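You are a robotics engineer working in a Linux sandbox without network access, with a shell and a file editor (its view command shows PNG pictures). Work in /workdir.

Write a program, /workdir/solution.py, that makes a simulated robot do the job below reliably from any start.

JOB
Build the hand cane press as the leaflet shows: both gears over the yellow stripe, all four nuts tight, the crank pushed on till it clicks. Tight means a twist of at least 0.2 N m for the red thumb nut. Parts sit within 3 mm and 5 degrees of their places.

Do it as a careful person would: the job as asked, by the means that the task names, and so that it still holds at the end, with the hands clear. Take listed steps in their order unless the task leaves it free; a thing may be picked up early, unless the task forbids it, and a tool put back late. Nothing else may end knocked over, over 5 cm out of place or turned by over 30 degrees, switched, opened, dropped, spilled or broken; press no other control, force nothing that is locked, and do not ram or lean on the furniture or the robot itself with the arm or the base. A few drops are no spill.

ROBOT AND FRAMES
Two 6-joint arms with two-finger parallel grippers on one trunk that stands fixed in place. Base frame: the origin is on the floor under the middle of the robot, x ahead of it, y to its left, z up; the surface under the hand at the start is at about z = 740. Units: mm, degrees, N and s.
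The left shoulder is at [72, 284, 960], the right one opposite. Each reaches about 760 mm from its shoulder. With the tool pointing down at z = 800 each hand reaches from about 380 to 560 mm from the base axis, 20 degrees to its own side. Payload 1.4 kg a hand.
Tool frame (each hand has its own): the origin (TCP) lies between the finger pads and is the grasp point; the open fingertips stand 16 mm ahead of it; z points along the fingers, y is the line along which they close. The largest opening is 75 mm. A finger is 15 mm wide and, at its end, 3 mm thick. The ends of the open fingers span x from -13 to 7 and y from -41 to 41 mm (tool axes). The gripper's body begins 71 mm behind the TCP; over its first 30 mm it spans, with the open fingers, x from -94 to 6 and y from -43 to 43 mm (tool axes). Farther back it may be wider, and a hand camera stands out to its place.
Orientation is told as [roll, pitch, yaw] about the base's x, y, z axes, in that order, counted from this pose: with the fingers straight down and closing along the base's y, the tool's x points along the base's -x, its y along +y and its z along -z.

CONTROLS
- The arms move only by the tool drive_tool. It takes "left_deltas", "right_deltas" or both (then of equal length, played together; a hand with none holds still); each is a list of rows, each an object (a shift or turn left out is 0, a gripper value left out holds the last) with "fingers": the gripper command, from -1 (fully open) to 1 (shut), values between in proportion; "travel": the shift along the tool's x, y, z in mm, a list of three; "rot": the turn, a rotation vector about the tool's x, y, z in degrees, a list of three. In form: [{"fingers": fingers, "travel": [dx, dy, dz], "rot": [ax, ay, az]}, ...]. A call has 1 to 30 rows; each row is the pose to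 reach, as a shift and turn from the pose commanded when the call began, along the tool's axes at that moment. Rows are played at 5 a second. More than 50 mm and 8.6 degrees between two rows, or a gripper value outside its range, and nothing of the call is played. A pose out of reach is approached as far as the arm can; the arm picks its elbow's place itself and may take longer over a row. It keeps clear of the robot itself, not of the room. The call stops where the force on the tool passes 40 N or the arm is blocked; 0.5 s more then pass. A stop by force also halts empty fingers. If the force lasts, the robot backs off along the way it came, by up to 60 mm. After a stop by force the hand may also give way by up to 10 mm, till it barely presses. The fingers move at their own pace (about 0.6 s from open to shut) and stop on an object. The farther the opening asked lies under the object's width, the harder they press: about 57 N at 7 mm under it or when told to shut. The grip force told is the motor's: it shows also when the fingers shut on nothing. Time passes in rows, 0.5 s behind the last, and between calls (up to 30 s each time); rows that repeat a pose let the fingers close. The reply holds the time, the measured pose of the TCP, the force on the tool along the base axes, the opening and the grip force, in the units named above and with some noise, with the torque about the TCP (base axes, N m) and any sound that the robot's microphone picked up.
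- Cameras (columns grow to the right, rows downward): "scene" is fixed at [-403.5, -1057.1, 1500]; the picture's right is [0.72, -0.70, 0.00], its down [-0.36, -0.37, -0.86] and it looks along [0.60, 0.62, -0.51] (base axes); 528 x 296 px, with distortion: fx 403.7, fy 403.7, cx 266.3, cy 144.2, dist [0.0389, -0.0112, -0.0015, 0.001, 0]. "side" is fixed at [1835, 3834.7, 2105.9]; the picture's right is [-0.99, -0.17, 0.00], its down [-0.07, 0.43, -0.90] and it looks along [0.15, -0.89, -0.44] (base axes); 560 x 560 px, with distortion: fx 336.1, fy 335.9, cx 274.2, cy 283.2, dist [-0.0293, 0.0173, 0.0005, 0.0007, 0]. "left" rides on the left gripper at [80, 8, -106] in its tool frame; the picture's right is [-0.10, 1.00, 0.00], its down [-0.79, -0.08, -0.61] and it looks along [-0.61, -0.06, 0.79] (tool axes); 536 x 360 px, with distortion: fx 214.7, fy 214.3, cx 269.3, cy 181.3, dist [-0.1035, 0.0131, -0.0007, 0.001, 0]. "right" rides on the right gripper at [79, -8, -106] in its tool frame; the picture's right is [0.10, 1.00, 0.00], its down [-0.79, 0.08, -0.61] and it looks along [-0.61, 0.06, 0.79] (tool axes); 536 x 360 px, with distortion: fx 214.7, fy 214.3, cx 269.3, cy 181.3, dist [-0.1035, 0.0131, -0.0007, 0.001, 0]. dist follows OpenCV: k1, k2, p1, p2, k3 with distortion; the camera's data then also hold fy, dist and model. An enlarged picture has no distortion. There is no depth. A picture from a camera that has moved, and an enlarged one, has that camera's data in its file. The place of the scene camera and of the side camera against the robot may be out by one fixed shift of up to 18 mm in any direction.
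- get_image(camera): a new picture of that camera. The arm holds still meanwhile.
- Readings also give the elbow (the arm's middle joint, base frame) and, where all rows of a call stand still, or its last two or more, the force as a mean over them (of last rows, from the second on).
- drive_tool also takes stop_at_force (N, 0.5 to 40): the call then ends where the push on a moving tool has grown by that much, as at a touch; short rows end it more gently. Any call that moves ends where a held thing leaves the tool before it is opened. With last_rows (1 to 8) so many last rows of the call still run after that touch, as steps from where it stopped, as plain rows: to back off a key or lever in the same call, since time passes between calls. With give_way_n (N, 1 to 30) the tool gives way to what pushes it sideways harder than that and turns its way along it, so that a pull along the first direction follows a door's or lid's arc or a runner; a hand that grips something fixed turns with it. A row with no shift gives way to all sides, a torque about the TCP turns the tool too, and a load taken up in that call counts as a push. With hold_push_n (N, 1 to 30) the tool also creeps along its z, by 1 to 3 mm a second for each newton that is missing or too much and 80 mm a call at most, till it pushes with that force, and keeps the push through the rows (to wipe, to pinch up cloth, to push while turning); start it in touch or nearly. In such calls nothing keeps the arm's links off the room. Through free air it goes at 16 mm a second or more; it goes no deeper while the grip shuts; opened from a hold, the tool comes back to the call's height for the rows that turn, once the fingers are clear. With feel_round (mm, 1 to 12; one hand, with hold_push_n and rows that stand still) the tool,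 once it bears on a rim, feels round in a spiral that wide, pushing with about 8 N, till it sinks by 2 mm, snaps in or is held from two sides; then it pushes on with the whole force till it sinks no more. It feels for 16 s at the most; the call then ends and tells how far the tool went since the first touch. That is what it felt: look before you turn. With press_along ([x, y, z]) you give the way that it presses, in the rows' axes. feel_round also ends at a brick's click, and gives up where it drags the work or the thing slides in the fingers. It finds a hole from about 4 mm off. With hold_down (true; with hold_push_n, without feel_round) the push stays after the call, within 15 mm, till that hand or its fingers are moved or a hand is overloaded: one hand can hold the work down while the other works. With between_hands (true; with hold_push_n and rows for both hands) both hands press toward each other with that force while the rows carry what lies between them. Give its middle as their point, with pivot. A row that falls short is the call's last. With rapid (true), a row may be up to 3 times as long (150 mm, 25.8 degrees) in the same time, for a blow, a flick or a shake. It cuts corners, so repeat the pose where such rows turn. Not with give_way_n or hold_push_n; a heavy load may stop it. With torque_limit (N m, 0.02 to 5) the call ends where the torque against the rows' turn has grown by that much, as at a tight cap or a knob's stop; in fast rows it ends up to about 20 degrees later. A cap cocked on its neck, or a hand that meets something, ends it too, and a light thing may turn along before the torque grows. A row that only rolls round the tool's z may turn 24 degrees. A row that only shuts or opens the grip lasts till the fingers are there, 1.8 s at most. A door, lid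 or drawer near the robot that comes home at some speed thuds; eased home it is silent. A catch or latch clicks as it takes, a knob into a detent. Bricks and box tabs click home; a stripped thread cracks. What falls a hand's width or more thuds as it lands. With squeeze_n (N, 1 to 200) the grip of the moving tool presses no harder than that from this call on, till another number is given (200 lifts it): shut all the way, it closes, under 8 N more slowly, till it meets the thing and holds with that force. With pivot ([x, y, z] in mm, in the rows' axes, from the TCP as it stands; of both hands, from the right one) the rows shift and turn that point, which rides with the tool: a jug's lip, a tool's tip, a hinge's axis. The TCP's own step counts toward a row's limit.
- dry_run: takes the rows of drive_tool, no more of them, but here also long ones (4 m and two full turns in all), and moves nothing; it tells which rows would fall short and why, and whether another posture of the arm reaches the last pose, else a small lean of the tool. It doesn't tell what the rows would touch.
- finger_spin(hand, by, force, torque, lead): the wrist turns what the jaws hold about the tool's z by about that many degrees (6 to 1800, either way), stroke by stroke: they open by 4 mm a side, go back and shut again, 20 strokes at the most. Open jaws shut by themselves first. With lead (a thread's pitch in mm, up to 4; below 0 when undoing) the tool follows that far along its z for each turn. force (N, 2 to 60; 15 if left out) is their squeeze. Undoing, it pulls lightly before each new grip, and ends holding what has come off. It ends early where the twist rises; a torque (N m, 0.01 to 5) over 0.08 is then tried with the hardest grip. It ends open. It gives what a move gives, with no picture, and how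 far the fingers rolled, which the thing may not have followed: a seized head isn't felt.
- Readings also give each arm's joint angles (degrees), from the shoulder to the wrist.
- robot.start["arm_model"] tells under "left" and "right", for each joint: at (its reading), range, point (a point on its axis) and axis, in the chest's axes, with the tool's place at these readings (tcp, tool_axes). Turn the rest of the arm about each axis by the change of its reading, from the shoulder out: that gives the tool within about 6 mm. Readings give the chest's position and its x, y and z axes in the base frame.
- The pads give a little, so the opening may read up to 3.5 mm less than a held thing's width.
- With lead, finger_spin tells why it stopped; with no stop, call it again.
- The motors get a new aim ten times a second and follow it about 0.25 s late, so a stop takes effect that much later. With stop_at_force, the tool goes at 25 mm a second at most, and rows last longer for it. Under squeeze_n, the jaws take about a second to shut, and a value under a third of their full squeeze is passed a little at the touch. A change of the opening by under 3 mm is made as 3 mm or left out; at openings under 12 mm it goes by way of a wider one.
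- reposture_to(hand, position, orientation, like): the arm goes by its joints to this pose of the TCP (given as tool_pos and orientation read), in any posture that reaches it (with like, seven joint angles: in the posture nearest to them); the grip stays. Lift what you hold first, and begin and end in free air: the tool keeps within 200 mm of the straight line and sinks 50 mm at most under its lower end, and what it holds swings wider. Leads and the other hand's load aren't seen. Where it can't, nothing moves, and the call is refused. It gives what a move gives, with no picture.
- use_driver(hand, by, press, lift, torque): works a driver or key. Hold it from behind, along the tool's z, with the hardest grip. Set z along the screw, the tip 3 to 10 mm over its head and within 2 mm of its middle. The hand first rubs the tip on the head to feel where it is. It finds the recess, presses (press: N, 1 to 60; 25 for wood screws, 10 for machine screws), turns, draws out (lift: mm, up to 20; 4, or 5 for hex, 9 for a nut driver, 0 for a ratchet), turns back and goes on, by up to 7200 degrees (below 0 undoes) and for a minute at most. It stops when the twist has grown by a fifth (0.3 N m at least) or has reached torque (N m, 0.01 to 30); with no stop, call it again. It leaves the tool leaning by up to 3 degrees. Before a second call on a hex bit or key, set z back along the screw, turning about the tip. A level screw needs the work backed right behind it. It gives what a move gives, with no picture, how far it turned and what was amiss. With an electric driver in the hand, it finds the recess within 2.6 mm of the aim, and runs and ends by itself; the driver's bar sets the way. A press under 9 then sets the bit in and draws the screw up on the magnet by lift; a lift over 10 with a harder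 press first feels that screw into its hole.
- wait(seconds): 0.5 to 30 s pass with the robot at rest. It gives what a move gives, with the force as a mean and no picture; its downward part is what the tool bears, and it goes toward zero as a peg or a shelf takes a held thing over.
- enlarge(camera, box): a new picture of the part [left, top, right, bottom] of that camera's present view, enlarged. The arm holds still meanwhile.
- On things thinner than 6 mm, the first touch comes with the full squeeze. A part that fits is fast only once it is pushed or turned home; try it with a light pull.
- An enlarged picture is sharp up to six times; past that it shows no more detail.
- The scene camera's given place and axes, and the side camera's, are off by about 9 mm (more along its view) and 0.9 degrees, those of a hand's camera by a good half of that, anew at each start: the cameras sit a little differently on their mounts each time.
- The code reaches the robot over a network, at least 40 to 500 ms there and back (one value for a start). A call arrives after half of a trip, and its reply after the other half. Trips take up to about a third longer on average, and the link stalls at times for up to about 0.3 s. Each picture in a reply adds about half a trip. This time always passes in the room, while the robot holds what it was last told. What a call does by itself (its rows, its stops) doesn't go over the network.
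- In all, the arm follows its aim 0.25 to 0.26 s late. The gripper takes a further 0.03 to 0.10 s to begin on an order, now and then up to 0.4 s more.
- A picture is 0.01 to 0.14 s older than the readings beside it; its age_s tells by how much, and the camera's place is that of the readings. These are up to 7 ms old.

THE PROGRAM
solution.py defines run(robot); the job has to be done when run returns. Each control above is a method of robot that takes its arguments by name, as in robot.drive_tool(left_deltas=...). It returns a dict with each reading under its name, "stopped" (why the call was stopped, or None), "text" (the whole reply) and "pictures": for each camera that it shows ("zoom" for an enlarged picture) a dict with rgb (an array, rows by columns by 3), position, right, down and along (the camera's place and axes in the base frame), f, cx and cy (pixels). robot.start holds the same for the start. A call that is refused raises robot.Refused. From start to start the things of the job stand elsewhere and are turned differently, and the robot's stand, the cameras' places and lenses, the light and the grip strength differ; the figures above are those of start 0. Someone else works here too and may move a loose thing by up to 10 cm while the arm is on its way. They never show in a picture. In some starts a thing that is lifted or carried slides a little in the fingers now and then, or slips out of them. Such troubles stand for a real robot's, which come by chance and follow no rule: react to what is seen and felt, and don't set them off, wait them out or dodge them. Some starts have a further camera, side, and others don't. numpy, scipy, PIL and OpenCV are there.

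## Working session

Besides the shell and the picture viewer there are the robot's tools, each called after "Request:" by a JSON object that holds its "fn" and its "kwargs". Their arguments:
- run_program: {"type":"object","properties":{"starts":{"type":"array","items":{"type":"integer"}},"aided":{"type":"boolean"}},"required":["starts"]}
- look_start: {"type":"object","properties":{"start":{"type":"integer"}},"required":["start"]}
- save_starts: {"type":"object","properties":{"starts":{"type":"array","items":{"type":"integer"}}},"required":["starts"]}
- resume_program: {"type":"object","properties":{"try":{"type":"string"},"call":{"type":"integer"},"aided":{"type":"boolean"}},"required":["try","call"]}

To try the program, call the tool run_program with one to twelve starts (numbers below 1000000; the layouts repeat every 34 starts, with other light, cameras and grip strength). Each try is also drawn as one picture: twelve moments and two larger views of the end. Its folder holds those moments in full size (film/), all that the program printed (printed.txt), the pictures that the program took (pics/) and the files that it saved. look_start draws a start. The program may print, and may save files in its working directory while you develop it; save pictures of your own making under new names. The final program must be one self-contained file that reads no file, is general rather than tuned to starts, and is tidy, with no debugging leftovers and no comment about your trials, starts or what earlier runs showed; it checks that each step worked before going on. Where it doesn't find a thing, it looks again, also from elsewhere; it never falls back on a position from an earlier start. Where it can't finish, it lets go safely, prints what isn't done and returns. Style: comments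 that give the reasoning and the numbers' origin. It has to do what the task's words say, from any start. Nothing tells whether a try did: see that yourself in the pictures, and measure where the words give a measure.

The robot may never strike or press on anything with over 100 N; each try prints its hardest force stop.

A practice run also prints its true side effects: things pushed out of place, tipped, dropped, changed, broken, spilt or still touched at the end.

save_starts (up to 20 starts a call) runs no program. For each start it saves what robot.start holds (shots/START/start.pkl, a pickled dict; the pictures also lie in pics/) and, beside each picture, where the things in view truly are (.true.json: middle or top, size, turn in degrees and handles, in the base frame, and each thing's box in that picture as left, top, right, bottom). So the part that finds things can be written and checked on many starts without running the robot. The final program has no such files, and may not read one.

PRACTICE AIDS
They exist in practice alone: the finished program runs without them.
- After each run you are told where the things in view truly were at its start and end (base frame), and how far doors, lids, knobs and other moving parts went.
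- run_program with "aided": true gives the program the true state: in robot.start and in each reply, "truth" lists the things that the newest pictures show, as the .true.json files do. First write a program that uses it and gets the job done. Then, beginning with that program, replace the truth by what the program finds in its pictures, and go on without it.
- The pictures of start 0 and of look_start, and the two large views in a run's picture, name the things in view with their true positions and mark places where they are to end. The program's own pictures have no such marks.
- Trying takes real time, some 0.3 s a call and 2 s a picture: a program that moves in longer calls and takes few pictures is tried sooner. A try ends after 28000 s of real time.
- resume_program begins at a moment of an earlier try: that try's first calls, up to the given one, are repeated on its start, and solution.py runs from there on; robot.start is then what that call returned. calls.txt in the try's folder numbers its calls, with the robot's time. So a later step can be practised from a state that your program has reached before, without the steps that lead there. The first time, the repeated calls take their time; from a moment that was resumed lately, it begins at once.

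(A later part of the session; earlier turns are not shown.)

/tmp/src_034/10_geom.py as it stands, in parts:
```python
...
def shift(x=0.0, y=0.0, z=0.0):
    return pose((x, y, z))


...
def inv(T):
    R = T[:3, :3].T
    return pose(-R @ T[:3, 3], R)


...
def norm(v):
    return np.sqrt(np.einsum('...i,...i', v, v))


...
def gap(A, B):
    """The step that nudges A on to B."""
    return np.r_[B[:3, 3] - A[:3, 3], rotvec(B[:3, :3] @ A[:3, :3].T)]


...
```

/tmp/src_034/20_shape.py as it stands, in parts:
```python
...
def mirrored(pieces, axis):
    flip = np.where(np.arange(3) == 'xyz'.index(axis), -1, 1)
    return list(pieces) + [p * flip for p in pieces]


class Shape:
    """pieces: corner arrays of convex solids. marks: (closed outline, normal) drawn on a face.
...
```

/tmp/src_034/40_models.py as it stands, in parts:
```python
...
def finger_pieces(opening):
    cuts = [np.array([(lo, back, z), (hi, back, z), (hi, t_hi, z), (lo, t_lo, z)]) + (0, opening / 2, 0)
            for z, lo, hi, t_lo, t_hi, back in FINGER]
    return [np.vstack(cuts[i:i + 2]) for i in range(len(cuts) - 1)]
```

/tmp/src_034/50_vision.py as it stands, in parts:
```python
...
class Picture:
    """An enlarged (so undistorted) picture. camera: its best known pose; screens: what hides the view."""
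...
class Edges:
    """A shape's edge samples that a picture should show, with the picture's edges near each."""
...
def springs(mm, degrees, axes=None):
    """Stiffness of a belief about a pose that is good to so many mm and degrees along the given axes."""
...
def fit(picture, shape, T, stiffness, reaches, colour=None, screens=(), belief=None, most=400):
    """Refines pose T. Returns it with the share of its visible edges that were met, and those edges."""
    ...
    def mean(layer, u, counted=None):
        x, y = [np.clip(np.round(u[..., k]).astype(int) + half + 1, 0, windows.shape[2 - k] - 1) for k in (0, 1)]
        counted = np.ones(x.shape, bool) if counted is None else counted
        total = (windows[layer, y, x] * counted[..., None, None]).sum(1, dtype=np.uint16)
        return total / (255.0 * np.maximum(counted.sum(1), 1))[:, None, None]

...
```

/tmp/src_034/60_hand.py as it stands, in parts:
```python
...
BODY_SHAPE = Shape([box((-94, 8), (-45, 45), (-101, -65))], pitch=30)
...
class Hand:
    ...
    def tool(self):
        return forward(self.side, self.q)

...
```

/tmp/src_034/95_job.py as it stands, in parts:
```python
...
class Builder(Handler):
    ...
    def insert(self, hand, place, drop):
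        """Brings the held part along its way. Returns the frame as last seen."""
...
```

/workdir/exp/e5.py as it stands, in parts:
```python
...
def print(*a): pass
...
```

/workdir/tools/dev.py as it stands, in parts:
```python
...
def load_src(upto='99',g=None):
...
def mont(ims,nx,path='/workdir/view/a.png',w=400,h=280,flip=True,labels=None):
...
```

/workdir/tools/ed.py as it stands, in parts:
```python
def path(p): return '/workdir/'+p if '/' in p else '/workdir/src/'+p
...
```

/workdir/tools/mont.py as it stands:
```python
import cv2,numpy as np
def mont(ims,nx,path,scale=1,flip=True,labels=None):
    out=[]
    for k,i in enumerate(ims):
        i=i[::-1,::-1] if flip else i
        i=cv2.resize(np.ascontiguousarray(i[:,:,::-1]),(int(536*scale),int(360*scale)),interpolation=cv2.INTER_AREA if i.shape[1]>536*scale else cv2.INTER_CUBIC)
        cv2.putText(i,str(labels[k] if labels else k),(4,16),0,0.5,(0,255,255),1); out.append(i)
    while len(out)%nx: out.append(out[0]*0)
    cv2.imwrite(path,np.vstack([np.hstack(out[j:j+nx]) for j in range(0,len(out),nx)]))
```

```bash
cd /workdir && python3 tools/ovs.py 034 67:4,5,405,440; for f in runs/0{26,27,28,29,30,34}*/log.txt; do echo -n "$(echo $f | cut -d/ -f2 | sed s/_start/:/) $(grep -m2 'fit \[\]' $f | awk '{printf "%s/%s ", $4,$5}') | "; done; sed -n 92,161p src/90_bench.py
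```

```text
026:11 0.76/204 0.77/232  | 026:13 0.74/193 0.76/214  | 026:14 0.70/227 0.77/204  | 026:15 0.69/211 0.45/201  | 026:16 0.72/216 0.78/212  | 026:18 0.72/248 0.75/208  | 026:19 0.74/207 0.74/240  | 026:6 0.68/207 0.68/199  | 026:7 0.71/213 0.73/200  | 026:8 0.73/211 0.77/207  | 027:0 0.76/196 0.76/189  | 027:20 0.41/211 0.75/216  | 027:22 0.72/200 0.79/207  | 027:23 0.76/195 0.68/214  | 027:24 0.73/220 0.72/203  | 027:25 0.68/213 0.71/202  | 027:26 0.71/185 0.77/222  | 028:27 0.67/213 0.66/239  | 028:28 0.74/210 0.77/211  | 028:29 0.73/225 0.71/235  | 028:30 0.70/207 0.77/211  | 028:31 0.76/215 0.75/203  | 028:32 0.75/203 0.71/231  | 028:33 0.74/206 0.81/197  | 029:35 0.72/208 0.74/232  | 029:36 0.75/220 0.71/239  | 029:37 0.69/220 0.71/227  | 029:38 0.68/206 0.76/211  | 029:39 0.41/232 0.76/207  | 029:43 0.72/212 0.64/213  | 029:44 0.73/202 0.74/229  | 029:46 0.65/224 0.78/196  | 029:51 0.75/192 0.75/241  | 029:55 0.78/176 0.78/211  | 030:34 0.77/203 0.74/206  | 030:54 0.76/208 0.77/223  | 030:56 0.75/210 0.76/235  | 030:57 0.71/200 0.80/199  | 030:58 0.75/191 0.78/200  | 030:59 0.71/212 0.76/212  | 030:60 0.73/210 0.80/201  | 030:61 0.75/212 0.78/193  | 030:62 0.70/201 0.77/199  | 030:63 0.70/226 0.72/237  | 034:58 0.75/191 0.78/201  | 034:64 0.79/194 0.76/201  | 034:65 0.51/234 0.54/239  | 034:66 0.72/219 0.68/205  | 034:67 0.42/211 0.77/200  | 034:75 0.59/243 0.74/203  |     def sight_frame(self, hand, picture, T, score):
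        """Notes a sighting; then fits the arms' joint offsets and the frame's stands to all sightings."""
        if score < self.FRAME_MET:
            return False
        if not self.stands:
            self.stands.append(T)
        self.sightings.append((hand.side, hand.read_q, len(self.stands) - 1, inv(picture.camera) @ T))

        def unpack(p):
            return {1: p[:6], -1: p[6:12]}, [pose((x, y, TABLE_Z), rot('z', a)) for x, y, a in p[12:].reshape(-1, 3)]

        def misfit(p):
            offsets, stands = unpack(p)
            # A sighting is good to about 1.5 mm and 0.3 degrees; the offsets are some 2 degrees.
            return np.concatenate([gap(stands[k], forward(side, q + offsets[side] + sag(q)) @ self.hands[side].mount @ C)
                                   / np.repeat((1.5, 0.3), 3) for side, q, k, C in self.sightings] + [p[:12] / 2])

        start = np.concatenate([self.hands[1].offsets, self.hands[-1].offsets] +
                               [(*S[:2, 3], np.degrees(np.arctan2(S[1, 0], S[0, 0]))) for S in self.stands])
        offsets, self.stands = unpack(least_squares(misfit, start, loss='soft_l1', f_scale=2).x)
        for side, offset in offsets.items():
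            self.hands[side].offsets = offset
        self.world.press = self.stands[-1]
        return True

    def fit_frame(self, picture, T, mm, reaches):
        """The frame's pose in a picture, expected within so many mm of T; the share of its edges that were met; those edges."""
        screens = [(p.kind.shape, T @ p.pose, 1.0) for p in self.world.parts if p.fitted]
        return fit(picture, FRAME, T, springs(mm, mm / 5), reaches, 'green', screens, most=700)

    def view_frame(self, hand, turned, dip, roll):
        """Sights the frame from the front, turned by so many degrees toward the hand's own side."""
        press = self.world.press
        middle, front = apply(press, 70 * UP), np.degrees(np.arctan2(press[1, 1], press[0, 1]))
        q = self.viewpoint(hand, middle, 300, front - turned * hand.side, dip, roll, 22)
        if q is None or not self.travel(hand, q, WIDEST):
            return False
        picture = hand.look(apply(press, FRAME.probes), 25)
        T = guesses(picture, FRAME, 'green', press[None], 0.4, 1, 0.04)[0]
        T, score, _ = self.fit_frame(picture, self.fit_frame(picture, T, 30, (24, 16, 10))[0], 30, (6, 4))
        return self.sight_frame(hand, picture, T, score) or self.sight_frame(hand, picture, *seek_frame(picture, middle))

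    def get_bearings(self):
        hands = list(self.hands.values())
        for hand in hands:
            hand.resync()
        drive_both(hands, [[folded(hand.side, -15)] for hand in hands], (WIDEST, WIDEST))
        for hand in hands:
            hand.find_mount()
        for yaw, hand in itertools.product((-15, -40, 10), hands):
            if self.stands:
                break
            self.travel(hand, folded(hand.side, yaw))
            picture = hand.look()
            stats, middles = cv2.connectedComponentsWithStats((picture.colour('green') > 0.5).astype(np.uint8))[2:]
            points = picture.on_level(middles[1:], TABLE_Z + 50)
            areas = stats[1:, 4] * (norm(points[:, :2]) < 950) * (points[:, 0] > 150)      # within the arms' reach
            for k in np.argsort(-areas)[:2]:
                if areas[k] > 100 and not self.stands:
                    close = hand.look(points[k], 160)
                    self.sight_frame(hand, close, *seek_frame(close, points[k]))
        if not self.stands:
            raise Unfinished('the press frame was not found')
        for hand in hands[::-1]:
            # Views that differ in every joint, so that each offset shows.
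            seen = [self.view_frame(hand, *view) for view in ((0, 30, 0), (20, 50, 60), (35, 55, -60), (70, 35, 0), (20, 65, 0))]
            if not any(seen):
                raise Unfinished(f'the {hand.name} camera could not make out the press frame')

    # -- the loose parts -------------------------------------------------------
```

View /workdir/view/a.png

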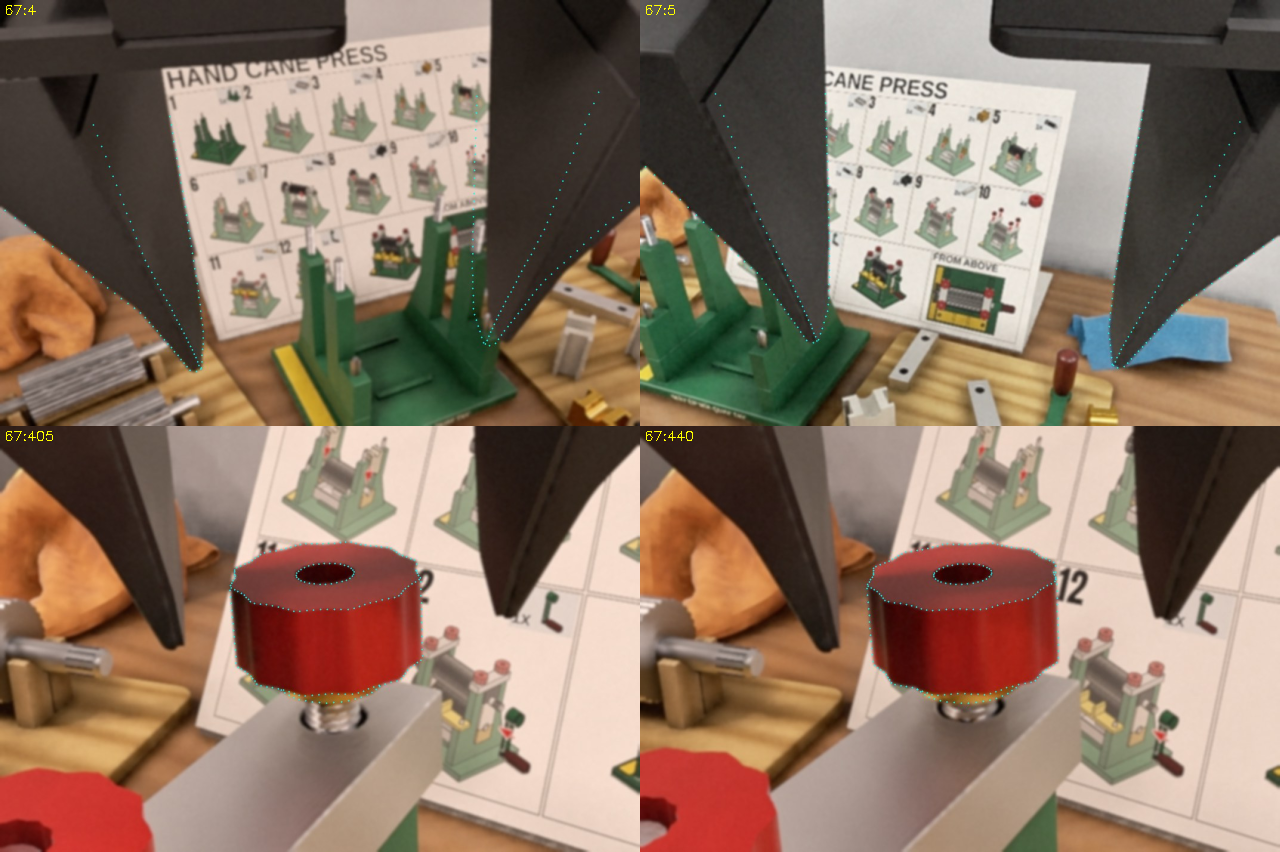

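```bash
cd /workdir && python3 - <<'EOF'
import sys; sys.path.insert(0,'/workdir/tools')
from dev import *
sel=[('034_start65',4),('034_start65',5),('034_start75',4),('029_start39',4),('027_start20',4),('026_start15',5)]
mont([cv2.imread(f'/workdir/runs/{r}/ov/{n:04d}.jpg')[...,::-1] for r,n in sel],2,w=640,h=426,flip=False,labels=[f'{r}:{n}' for r,n in sel])
EOF
sed -n 36,190p src/50_vision.py; grep -n "^FINGER" -A8 src/40_models.py
```

```text
class Picture:
    """An enlarged (so undistorted) picture. camera: its best known pose; screens: what hides the view."""

    def __init__(self, data, camera, screens, gains):
        self.camera, self.eye, self.screens, self.gains = camera, camera[:3, 3], list(screens), gains
        self.f, self.middle = data['f'], np.array([data['cx'], data['cy']])
        self.rgb = cv2.GaussianBlur(data['rgb'].astype(np.float32), (0, 0), 0.9)
        self.size = np.array(self.rgb.shape[1::-1])
        self.gx = cv2.Sobel(self.rgb, cv2.CV_32F, 1, 0, ksize=3, scale=1 / 8)
        self.gy = cv2.Sobel(self.rgb, cv2.CV_32F, 0, 1, ksize=3, scale=1 / 8)
        self.maps = {}

    def project(self, points):
        X = (points - self.eye) @ self.camera[:3, :3]
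        depth = np.maximum(X[..., 2], 1.0)
        return X[..., :2] / depth[..., None] * self.f + self.middle, depth

    def scale(self, point):
        """Pixels to the mm at a point."""
        return self.f / self.project(point)[1]

    def ray(self, u):
        x = (np.asarray(u) - self.middle) / self.f
        return np.concatenate([x, np.ones_like(x[..., :1])], -1) @ self.camera[:3, :3].T

    def on_level(self, u, z):
        ray = self.ray(u)
        return self.eye + ray * ((z - self.eye[2]) / np.minimum(ray[..., 2], -0.02))[..., None]

    def inside(self, u, margin=2):
        return np.all((u >= margin) & (u <= self.size - 1 - margin), axis=-1)

    def shows(self, points, screens=()):
        u, depth = self.project(points)
        seen = self.inside(u) & (depth > 20)
        screens = [*self.screens, *screens]
        if screens and seen.any():
            # Only a screen whose ball comes near the bundle of rays needs the full test.
            middle = points[seen].mean(0)
            ray, balls = middle - self.eye, np.array([T[:3, :3] @ shape.middle + T[:3, 3] for shape, T, _ in screens])
            apart = norm(self.eye + np.clip((balls - self.eye) @ ray / (ray @ ray), 0, 1)[:, None] * ray - balls)
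            for (shape, T, grown), room in zip(screens, apart - norm(points[seen] - middle).max()):
                if room < shape.radius + 3:
                    back = inv(T)
                    seen[seen] = ~shape.hides(apply(back, points[seen]), apply(back, self.eye), grown)
        return seen

    def colour(self, name):
        """How well each pixel suits a colour, from 0 to 1."""
        if name not in self.maps:
            r, g, b = (self.rgb * self.gains + 6).astype(np.float32).transpose(2, 0, 1)
            self.maps[name] = COLOURS[name](np.log(r / g), np.log(g / b), np.maximum(r, g))
        return self.maps[name]

    def shrunk(self, image, scale):
        return cv2.resize(image, None, fx=scale, fy=scale, interpolation=cv2.INTER_AREA)

    def ridges(self, scale):
        """Edge strength in 8 directions, shrunk and smeared so that a rough guess still meets it."""
        if scale in self.maps:
            return self.maps[scale]
        fine = min(1.0, 3 * scale)
        rgb = self.shrunk(self.rgb, fine)
        gx, gy = [cv2.Sobel(rgb, cv2.CV_32F, *d, ksize=3, scale=1 / 8) / (rgb + 25) for d in ((1, 0), (0, 1))]
        xx, xy, yy = (gx * gx).sum(2), (gx * gy).sum(2), (gy * gy).sum(2)
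        maps, size = [], self.shrunk(self.rgb, scale).shape[1::-1]
        for a in np.arange(8) * np.pi / 8:
            along = np.maximum(float(np.cos(a) ** 2) * xx + float(np.sin(2 * a)) * xy + float(np.sin(a) ** 2) * yy, 0)
            e = np.maximum(np.sqrt(along) - 1.5 * np.sqrt(np.maximum(xx + yy - along, 0)), 0)
            e = cv2.dilate((e / (e + 0.04)).astype(np.float32), np.ones((5, 5)))
            maps.append(cv2.resize(e, size, interpolation=cv2.INTER_AREA))
        return self.maps.setdefault(scale, np.array(maps))


class Edges:
    """A shape's edge samples that a picture should show, with the picture's edges near each."""

    def __init__(self, picture, shape, T, reach, colour=None, screens=(), most=400):
        k, outline = shape.seen_edges(apply(inv(T), picture.eye), most)
        X = apply(T, shape.points[k])
        u, depth = picture.project(X)
        tangent = picture.project(X + 0.1 * shape.tangents[k] @ T[:3, :3].T)[0] - u
        keep = picture.shows(X, screens) & (norm(tangent) * depth / picture.f > 0.025)
        self.share = keep.mean() if len(k) else 0.0
        self.index, self.outline, self.X, self.u, depth, tangent = [a[keep] for a in (k, outline, X, u, depth, unit(tangent))]
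        self.count = len(self.index)
        if not self.count:
            return
        n = np.c_[tangent[:, 1], -tangent[:, 0]]
        out = picture.project(self.X + 0.1 * (shape.n1 + shape.n2)[self.index] @ T[:3, :3].T)[0] - self.u
        self.n = n * np.where(np.sum(out * n, axis=1) < 0, -1, 1)[:, None]
        x = (self.u - picture.middle) / picture.f
        # Pixels along the normal for each mm and degree that the shape is nudged.
        J = (np.c_[self.n, -np.sum(self.n * x, axis=1)] * (picture.f / depth)[:, None]) @ picture.camera[:3, :3].T
        self.J = np.c_[J, np.radians(np.cross(self.X - T[:3, 3], J))]
        # A shiny part shows its own colour only on faces that look up.
        normals = np.stack([shape.n1[self.index], shape.n2[self.index]]) @ T[:3, :3].T
        tinted = np.any((np.sum(normals * (picture.eye - self.X), axis=-1) > 0) & (normals[..., 2] > 0.5), axis=0)
        self._search(picture, reach, colour, shape.plain[self.index] & (tinted | (not shape.shiny)), shape.shiny)

    def _search(self, picture, reach, colour, plain, shiny):
        steps = np.arange(-reach - 1, reach + 2)
        n = self.n[:, None].astype(np.float32)
        grid = self.u[:, None] + steps[:, None] * n
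        gx, gy = sample(picture.gx, grid), sample(picture.gy, grid)
        along, across = gx * n[..., :1] + gy * n[..., 1:], gx * n[..., 1:] - gy * n[..., :1]
        # The place of an edge comes from the plain gradient, its weight from the contrast.
        size = norm(along)
        a, b, c = size[:, :-2], size[:, 1:-1], size[:, 2:]
        peak = (b >= a) & (b > c)
        offset = steps[1:-1] + np.where(peak, 0.5 * (a - c) / np.minimum(a - 2 * b + c, -1e-6), 0)
        level = sample(picture.rgb, grid) + 25
        e = np.maximum(norm(along / level) - 1.2 * norm(across / level) - 0.004, 0)[:, 1:-1] * peak
        weight = e / (e + 0.04)
        if colour:
            inner, outer = [sample(picture.colour(colour), grid[:, 1:-1] + s * n) for s in (-3, 3)]
            both = (np.maximum if shiny else np.minimum)(inner, outer)
            suits = np.where(self.outline[:, None], inner * (1 - 0.5 * outer), both)
            weight = weight * np.where(plain[:, None], 0.1 + 0.9 * suits, 1)
        best = np.argsort(-weight, axis=1)[:, :4]
        self.offset, self.weight = np.take_along_axis(offset, best, 1), np.take_along_axis(weight, best, 1)

    def solve(self, widths, stiffness, pull):
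        """The nudge that best lays the samples on edges, each choosing softly among its candidates."""
        step = np.zeros(6)
        for width in widths:
            p = self.weight * np.exp(-0.5 * ((self.offset - (self.J @ step)[:, None]) / width) ** 2)
            total = p.sum(1)
            self.met = total / (total + 0.1)
            self.aim = (p * self.offset).sum(1) / (total + 1e-9)
            self.trust = 0.2 * self.met / width ** 2      # neighbouring samples err alike: one in five counts
            self.information = (self.J.T * self.trust) @ self.J
            step = np.linalg.solve(self.information + stiffness, (self.J.T * self.trust) @ self.aim + stiffness @ pull)
        return step


def springs(mm, degrees, axes=None):
    """Stiffness of a belief about a pose that is good to so many mm and degrees along the given axes."""
    K = np.diag(1 / np.r_[np.broadcast_to(mm, 3), np.broadcast_to(degrees, 3)] ** 2.0)
    if axes is None:
        return K
    R = np.kron(np.eye(2), axes)
    return R @ K @ R.T


def fit(picture, shape, T, stiffness, reaches, colour=None, screens=(), belief=None, most=400):
    """Refines pose T. Returns it with the share of its visible edges that were met, and those edges."""
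    belief = T if belief is None else belief
    for reach in reaches:
        edges = Edges(picture, shape, T, reach, colour, screens, most)
        if edges.count < 20:
            return T, 0.0, edges
        T = nudge(T, edges.solve(np.geomspace(reach / 2, max(reach / 5, 0.9), 4), stiffness, gap(T, belief)))
    return T, edges.met.mean(), edges

100:FINGER = np.array([(13.3, -5.1, 6.1, 1.0, 2.5, 0), (3.7, -14.2, 6.2, 1.1, 4.2, 0), (-13.7, -28.4, 6.7, 5.5, 7.2, 0.7),
101-                   (-32.7, -44.1, 7.2, 12.1, 14.7, 1.8), (-50.7, -64.5, 6.3, 21.5, 23.4, 1.5), (-64.7, -95, 6.9, 25.6, 28, 0.9)])
102-
103-
104-def finger_pieces(opening):
105-    cuts = [np.array([(lo, back, z), (hi, back, z), (hi, t_hi, z), (lo, t_lo, z)]) + (0, opening / 2, 0)
106-            for z, lo, hi, t_lo, t_hi, back in FINGER]
107-    return [np.vstack(cuts[i:i + 2]) for i in range(len(cuts) - 1)]
108-
```

View /workdir/view/a.png

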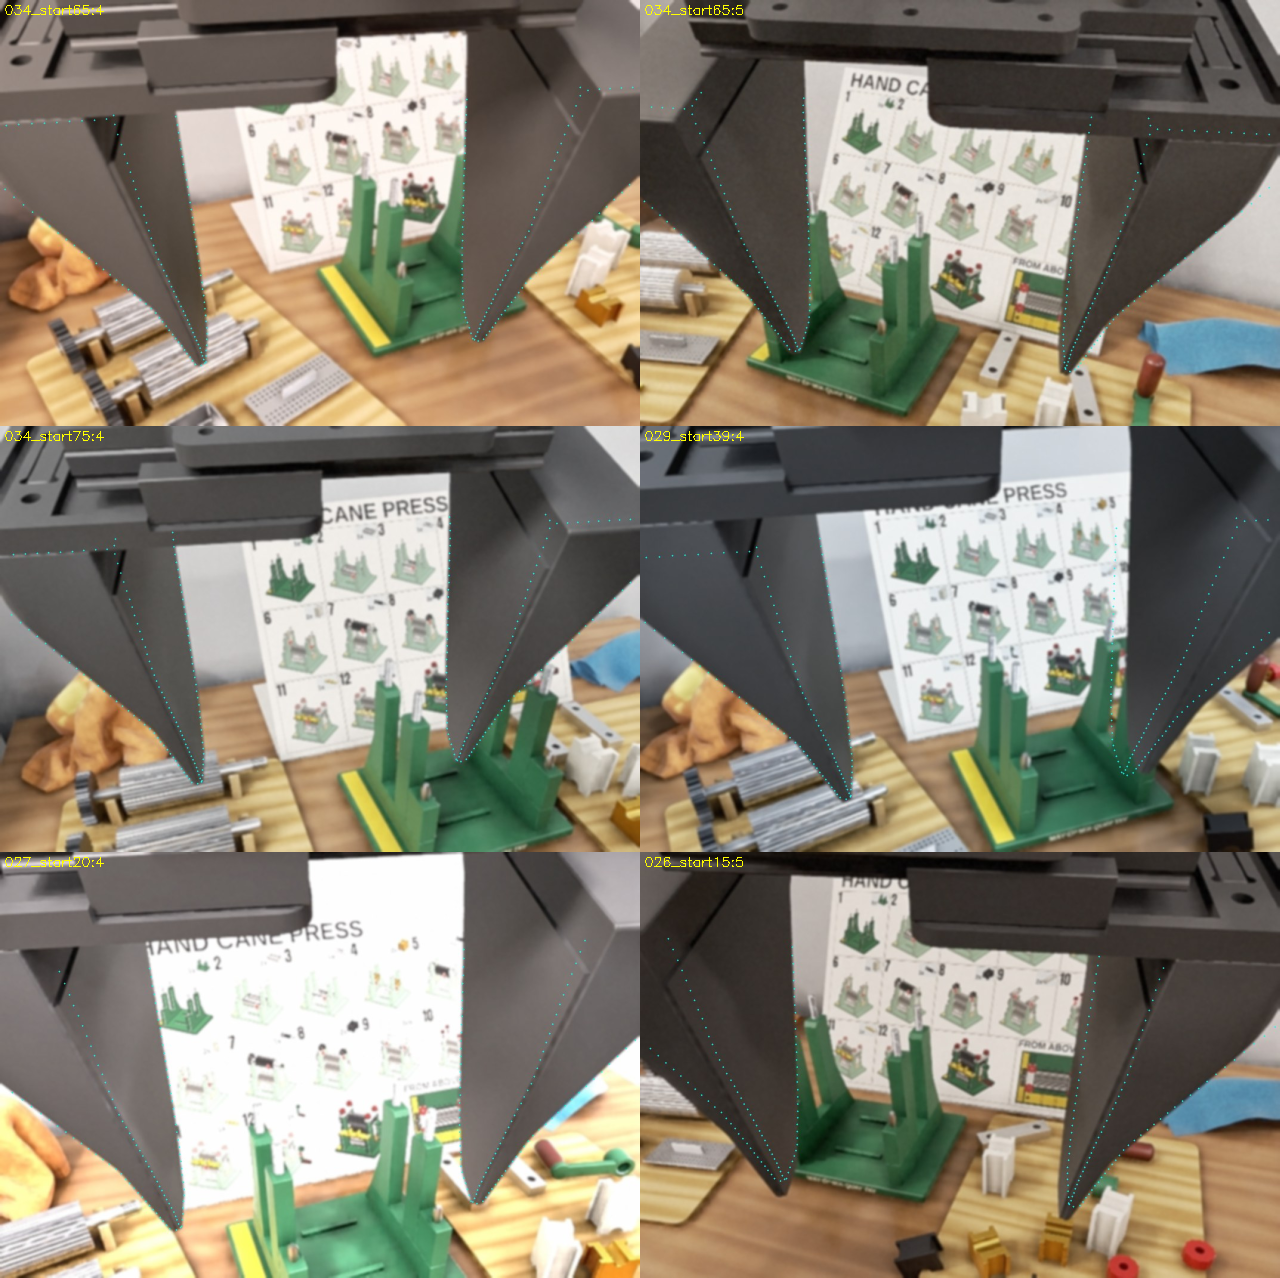

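```bash
cd /workdir && cat > /tmp/mnt.py <<'EOF'
import sys; sys.path.insert(0,'/workdir/tools')
from dev import *
load_src('75',globals())
import pickle,glob,time
np.set_printoptions(precision=1,suppress=True,linewidth=200)
def load(f):
    d=pickle.load(open(f,'rb')); j=dict(d['pic']); j['rgb']=cv2.imdecode(j['rgb'],1); return d,j
res=[]
for f in sorted(glob.glob('/workdir/runs/0[23][04-9]_*/ov/000[45].pkl')):
    d,j=load(f); tool=d['tool']
    p=Picture(j,d['camera'],[(BODY_SHAPE,tool,3.)],np.ones(3))
    fingers=Shape(mirrored(finger_pieces(d['opening']),'y'))
    T0,s0,_=fit(p,fingers,tool,springs(4,.5),(24,16,10,6,4),'dark',most=600)
    t=time.time()
    fits=[fit(p,fingers,tool@shift(*o),springs(4,.5),(24,16,10,6,4),'dark',(),tool,600) for o in itertools.product((-4,0,4),repeat=3)]
    sc=[e.met[e.outline].mean() for _,_,e in fits]; k=int(np.argmax(sc)); T=fits[k][0]
    agree=sum(norm(gap(T,F[0])[:3])<1 for F in fits)
    ch=gap(inv(tool)@T0,inv(tool)@T)
    res.append(gap(np.eye(4),inv(tool)@T))
    if norm(ch[:3])>0.7 or sc[k]<0.8 or agree<8: print(f.split('/')[3],f[-5],f'{s0:.2f} -> {fits[k][1]:.2f} outline {sc[13]:.2f}->{sc[k]:.2f} agree {agree}','change',ch,'total',res[-1],f'{time.time()-t:.1f}s',flush=True)
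res=np.array(res); print(len(res),res.mean(0),res.std(0),np.abs(res).max(0))
EOF
timeout 570 python3 /tmp/mnt.py
```

```text
026_start15 4 0.69 -> 0.69 outline 0.78->0.79 agree 27 change [-0. -0.  0. -0.  0. -0.] total [-1.7  1.1  3.9 -0.   0.3  0.2] 0.3s
026_start15 5 0.47 -> 0.72 outline 0.50->0.81 agree 10 change [ 0.3  1.6  7.4  0.5  1.1 -0.3] total [-0.2  7.8  6.2  0.3  0.7 -0.2] 0.3s
026_start6 5 0.68 -> 0.68 outline 0.78->0.78 agree 27 change [-0.  0.  0.  0. -0.  0.] total [ 0.6  0.7 -1.   0.3  0.4 -0.7] 0.2s
027_start20 4 0.41 -> 0.42 outline 0.52->0.53 agree 27 change [-0.  -0.   0.1 -0.1 -0.  -0.1] total [ 4.6  0.1  0.6  0.1  0.7 -0.1] 0.3s
027_start25 5 0.71 -> 0.71 outline 0.80->0.80 agree 24 change [0. 0. 0. 0. 0. 0.] total [ 0.6  3.   0.6 -0.4  0.6  0.1] 0.3s
029_start38 4 0.68 -> 0.68 outline 0.76->0.77 agree 18 change [-0. -0. -0.  0. -0.  0.] total [-7.7  3.4  4.   0.2  0.5  0.3] 0.3s
029_start39 4 0.41 -> 0.75 outline 0.49->0.85 agree 13 change [ 4.  -1.4 -6.7  0.   0.2 -0.4] total [ 4.  -7.4  0.8  0.4  0.8 -0.2] 0.2s
029_start43 5 0.65 -> 0.66 outline 0.69->0.71 agree 15 change [-0.   0.1  0.3  0.   0.1  0.1] total [-8.2  4.1  7.7 -0.1  0.4 -0.6] 0.3s
029_start46 4 0.65 -> 0.65 outline 0.79->0.80 agree 27 change [-0. -0.  0. -0.  0. -0.] total [-1.3  0.8  7.  -0.1  0.8  0.3] 0.3s
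034_start65 4 0.51 -> 0.52 outline 0.62->0.62 agree 18 change [-0.  0.  0.  0.  0.  0.] total [-3.3 -4.9  8.6  0.2  0.6  0.2] 0.3s
034_start65 5 0.52 -> 0.57 outline 0.53->0.65 agree 5 change [-0.7  0.6  2.4 -0.5  0.2 -0.1] total [-2.2  5.8 12.6  0.2  0.9 -0.3] 0.3s
034_start66 5 0.68 -> 0.68 outline 0.76->0.76 agree 27 change [-0.  0.  0.  0.  0.  0.] total [-3.5 -0.9  2.   0.1  0.8 -0.3] 0.3s
034_start67 4 0.39 -> 0.68 outline 0.48->0.83 agree 13 change [ 4.6 -1.7 -8.4  0.4  0.2 -0.2] total [ 5.5 -5.3 -3.7  0.7  0.4 -0.2] 0.3s
034_start75 4 0.59 -> 0.62 outline 0.72->0.75 agree 18 change [-0.1  0.1  0.1 -0.   0.   0.1] total [-8.1 -2.5 13.6  0.2  0.5  0.2] 0.3s
120 [-0.6 -0.2  2.4  0.1  0.5  0.1] [3.9 2.8 4.8 0.3 0.2 0.3] [ 9.7  7.8 13.6  0.9  1.   1.4]
```

```bash
cd /workdir && cat > /tmp/mnt2.py <<'EOF'
exec(open('/tmp/mnt.py').read().split('res=[]')[0])
def best(p,fingers,tool,grid,cols):
    fits=[fit(p,fingers,tool@shift(*o),springs(5,.5),(24,16,10,6,4),c,(),tool,600) for o in itertools.product(grid,repeat=3) for c in cols]
    def sc(T):
        e=Edges(p,fingers,T,4,None,(),600); m=(e.weight*np.exp(-.5*(e.offset/1.5)**2)).sum(1); m=m/(m+.1); return m[e.outline].mean()
    s=[sc(F[0]) for F in fits]; own=[e.met[e.outline].mean() for _,_,e in fits]
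    return fits[int(np.argmax(s))][0],max(s),fits[int(np.argmax(own))][0],sc(fits[int(np.argmax(own))][0])
for f in sorted(glob.glob('/workdir/runs/0[23][04-9]_*/ov/000[45].pkl')):
    d,j=load(f); tool=d['tool']
    p=Picture(j,d['camera'],[(BODY_SHAPE,tool,3.)],np.ones(3))
    fingers=Shape(mirrored(finger_pieces(d['opening']),'y'))
    R,r,_,_=best(p,fingers,tool,(-12,-6,0,6,12),('dark',None))
    _,_,T,t=best(p,fingers,tool,(-7,0,7),('dark',))
    ch=gap(inv(tool)@T,inv(tool)@R)
    if norm(ch[:3])>0.8 or r<0.75: print(f.split('/')[3],f[-5],f'{t:.2f} ref {r:.2f}','change',ch,'total',gap(np.eye(4),inv(tool)@R),flush=True)
EOF
timeout 570 python3 /tmp/mnt2.py
```

```text
029_start37 5 0.85 ref 0.87 change [-0.3 -0.   0.9  0.1 -0.2 -0. ] total [ 4.8 -3.1  5.3  0.2  0.2 -0. ]
030_start54 5 0.86 ref 0.88 change [-0.2  0.   0.8  0.1 -0.3  0.1] total [-1.9 -0.6  7.5 -0.1  0.1  0.3]
```

```bash
cd /workdir && cat > /tmp/mnt3.py <<'EOF'
exec(open('/tmp/mnt2.py').read().split('for f in sorted(glob')[0].replace("exec(open('/tmp/mnt.py').read().split('res=[]')[0])",open('/tmp/mnt.py').read().split('res=[]')[0]))
S=[]
for f in sorted(glob.glob('/workdir/runs/0[23][04-9]_*/ov/000[45].pkl')):
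    d,j=load(f); tool=d['tool']
    p=Picture(j,d['camera'],[(BODY_SHAPE,tool,3.)],np.ones(3))
    fingers=Shape(mirrored(finger_pieces(d['opening']),'y'))
    _,_,R,t=best(p,fingers,tool,(-7,0,7),('dark',))
    fits=[fit(p,fingers,tool@shift(*o),springs(5,.5),(24,16,10,6,4),'dark',(),tool,600) for o in itertools.product((-7,0,7),repeat=3)]
    T=max(fits,key=lambda F:F[1])[0]
    chk=lambda T:fit(p,fingers,T,springs(.3,.05),(4,),most=600)[1]
    bad=[chk(F[0]) for F in fits if norm(gap(F[0],T)[:3])>4]
    S.append((chk(T),max(bad,default=0)))
    ch=gap(inv(tool)@T,inv(tool)@R)
    if norm(ch[:3])>0.8 or S[-1][0]<0.66: print(f.split('/')[3],f[-5],ch,np.round(S[-1],2).tolist(),flush=True)
S=np.array(S); print(np.percentile(S,[0,5,50,95,100],axis=0).round(2).tolist())
EOF
timeout 570 python3 /tmp/mnt3.py
```

```text
[[0.67, 0.4], [0.7, 0.42], [0.76, 0.5], [0.8, 0.57], [0.81, 0.63]]
```

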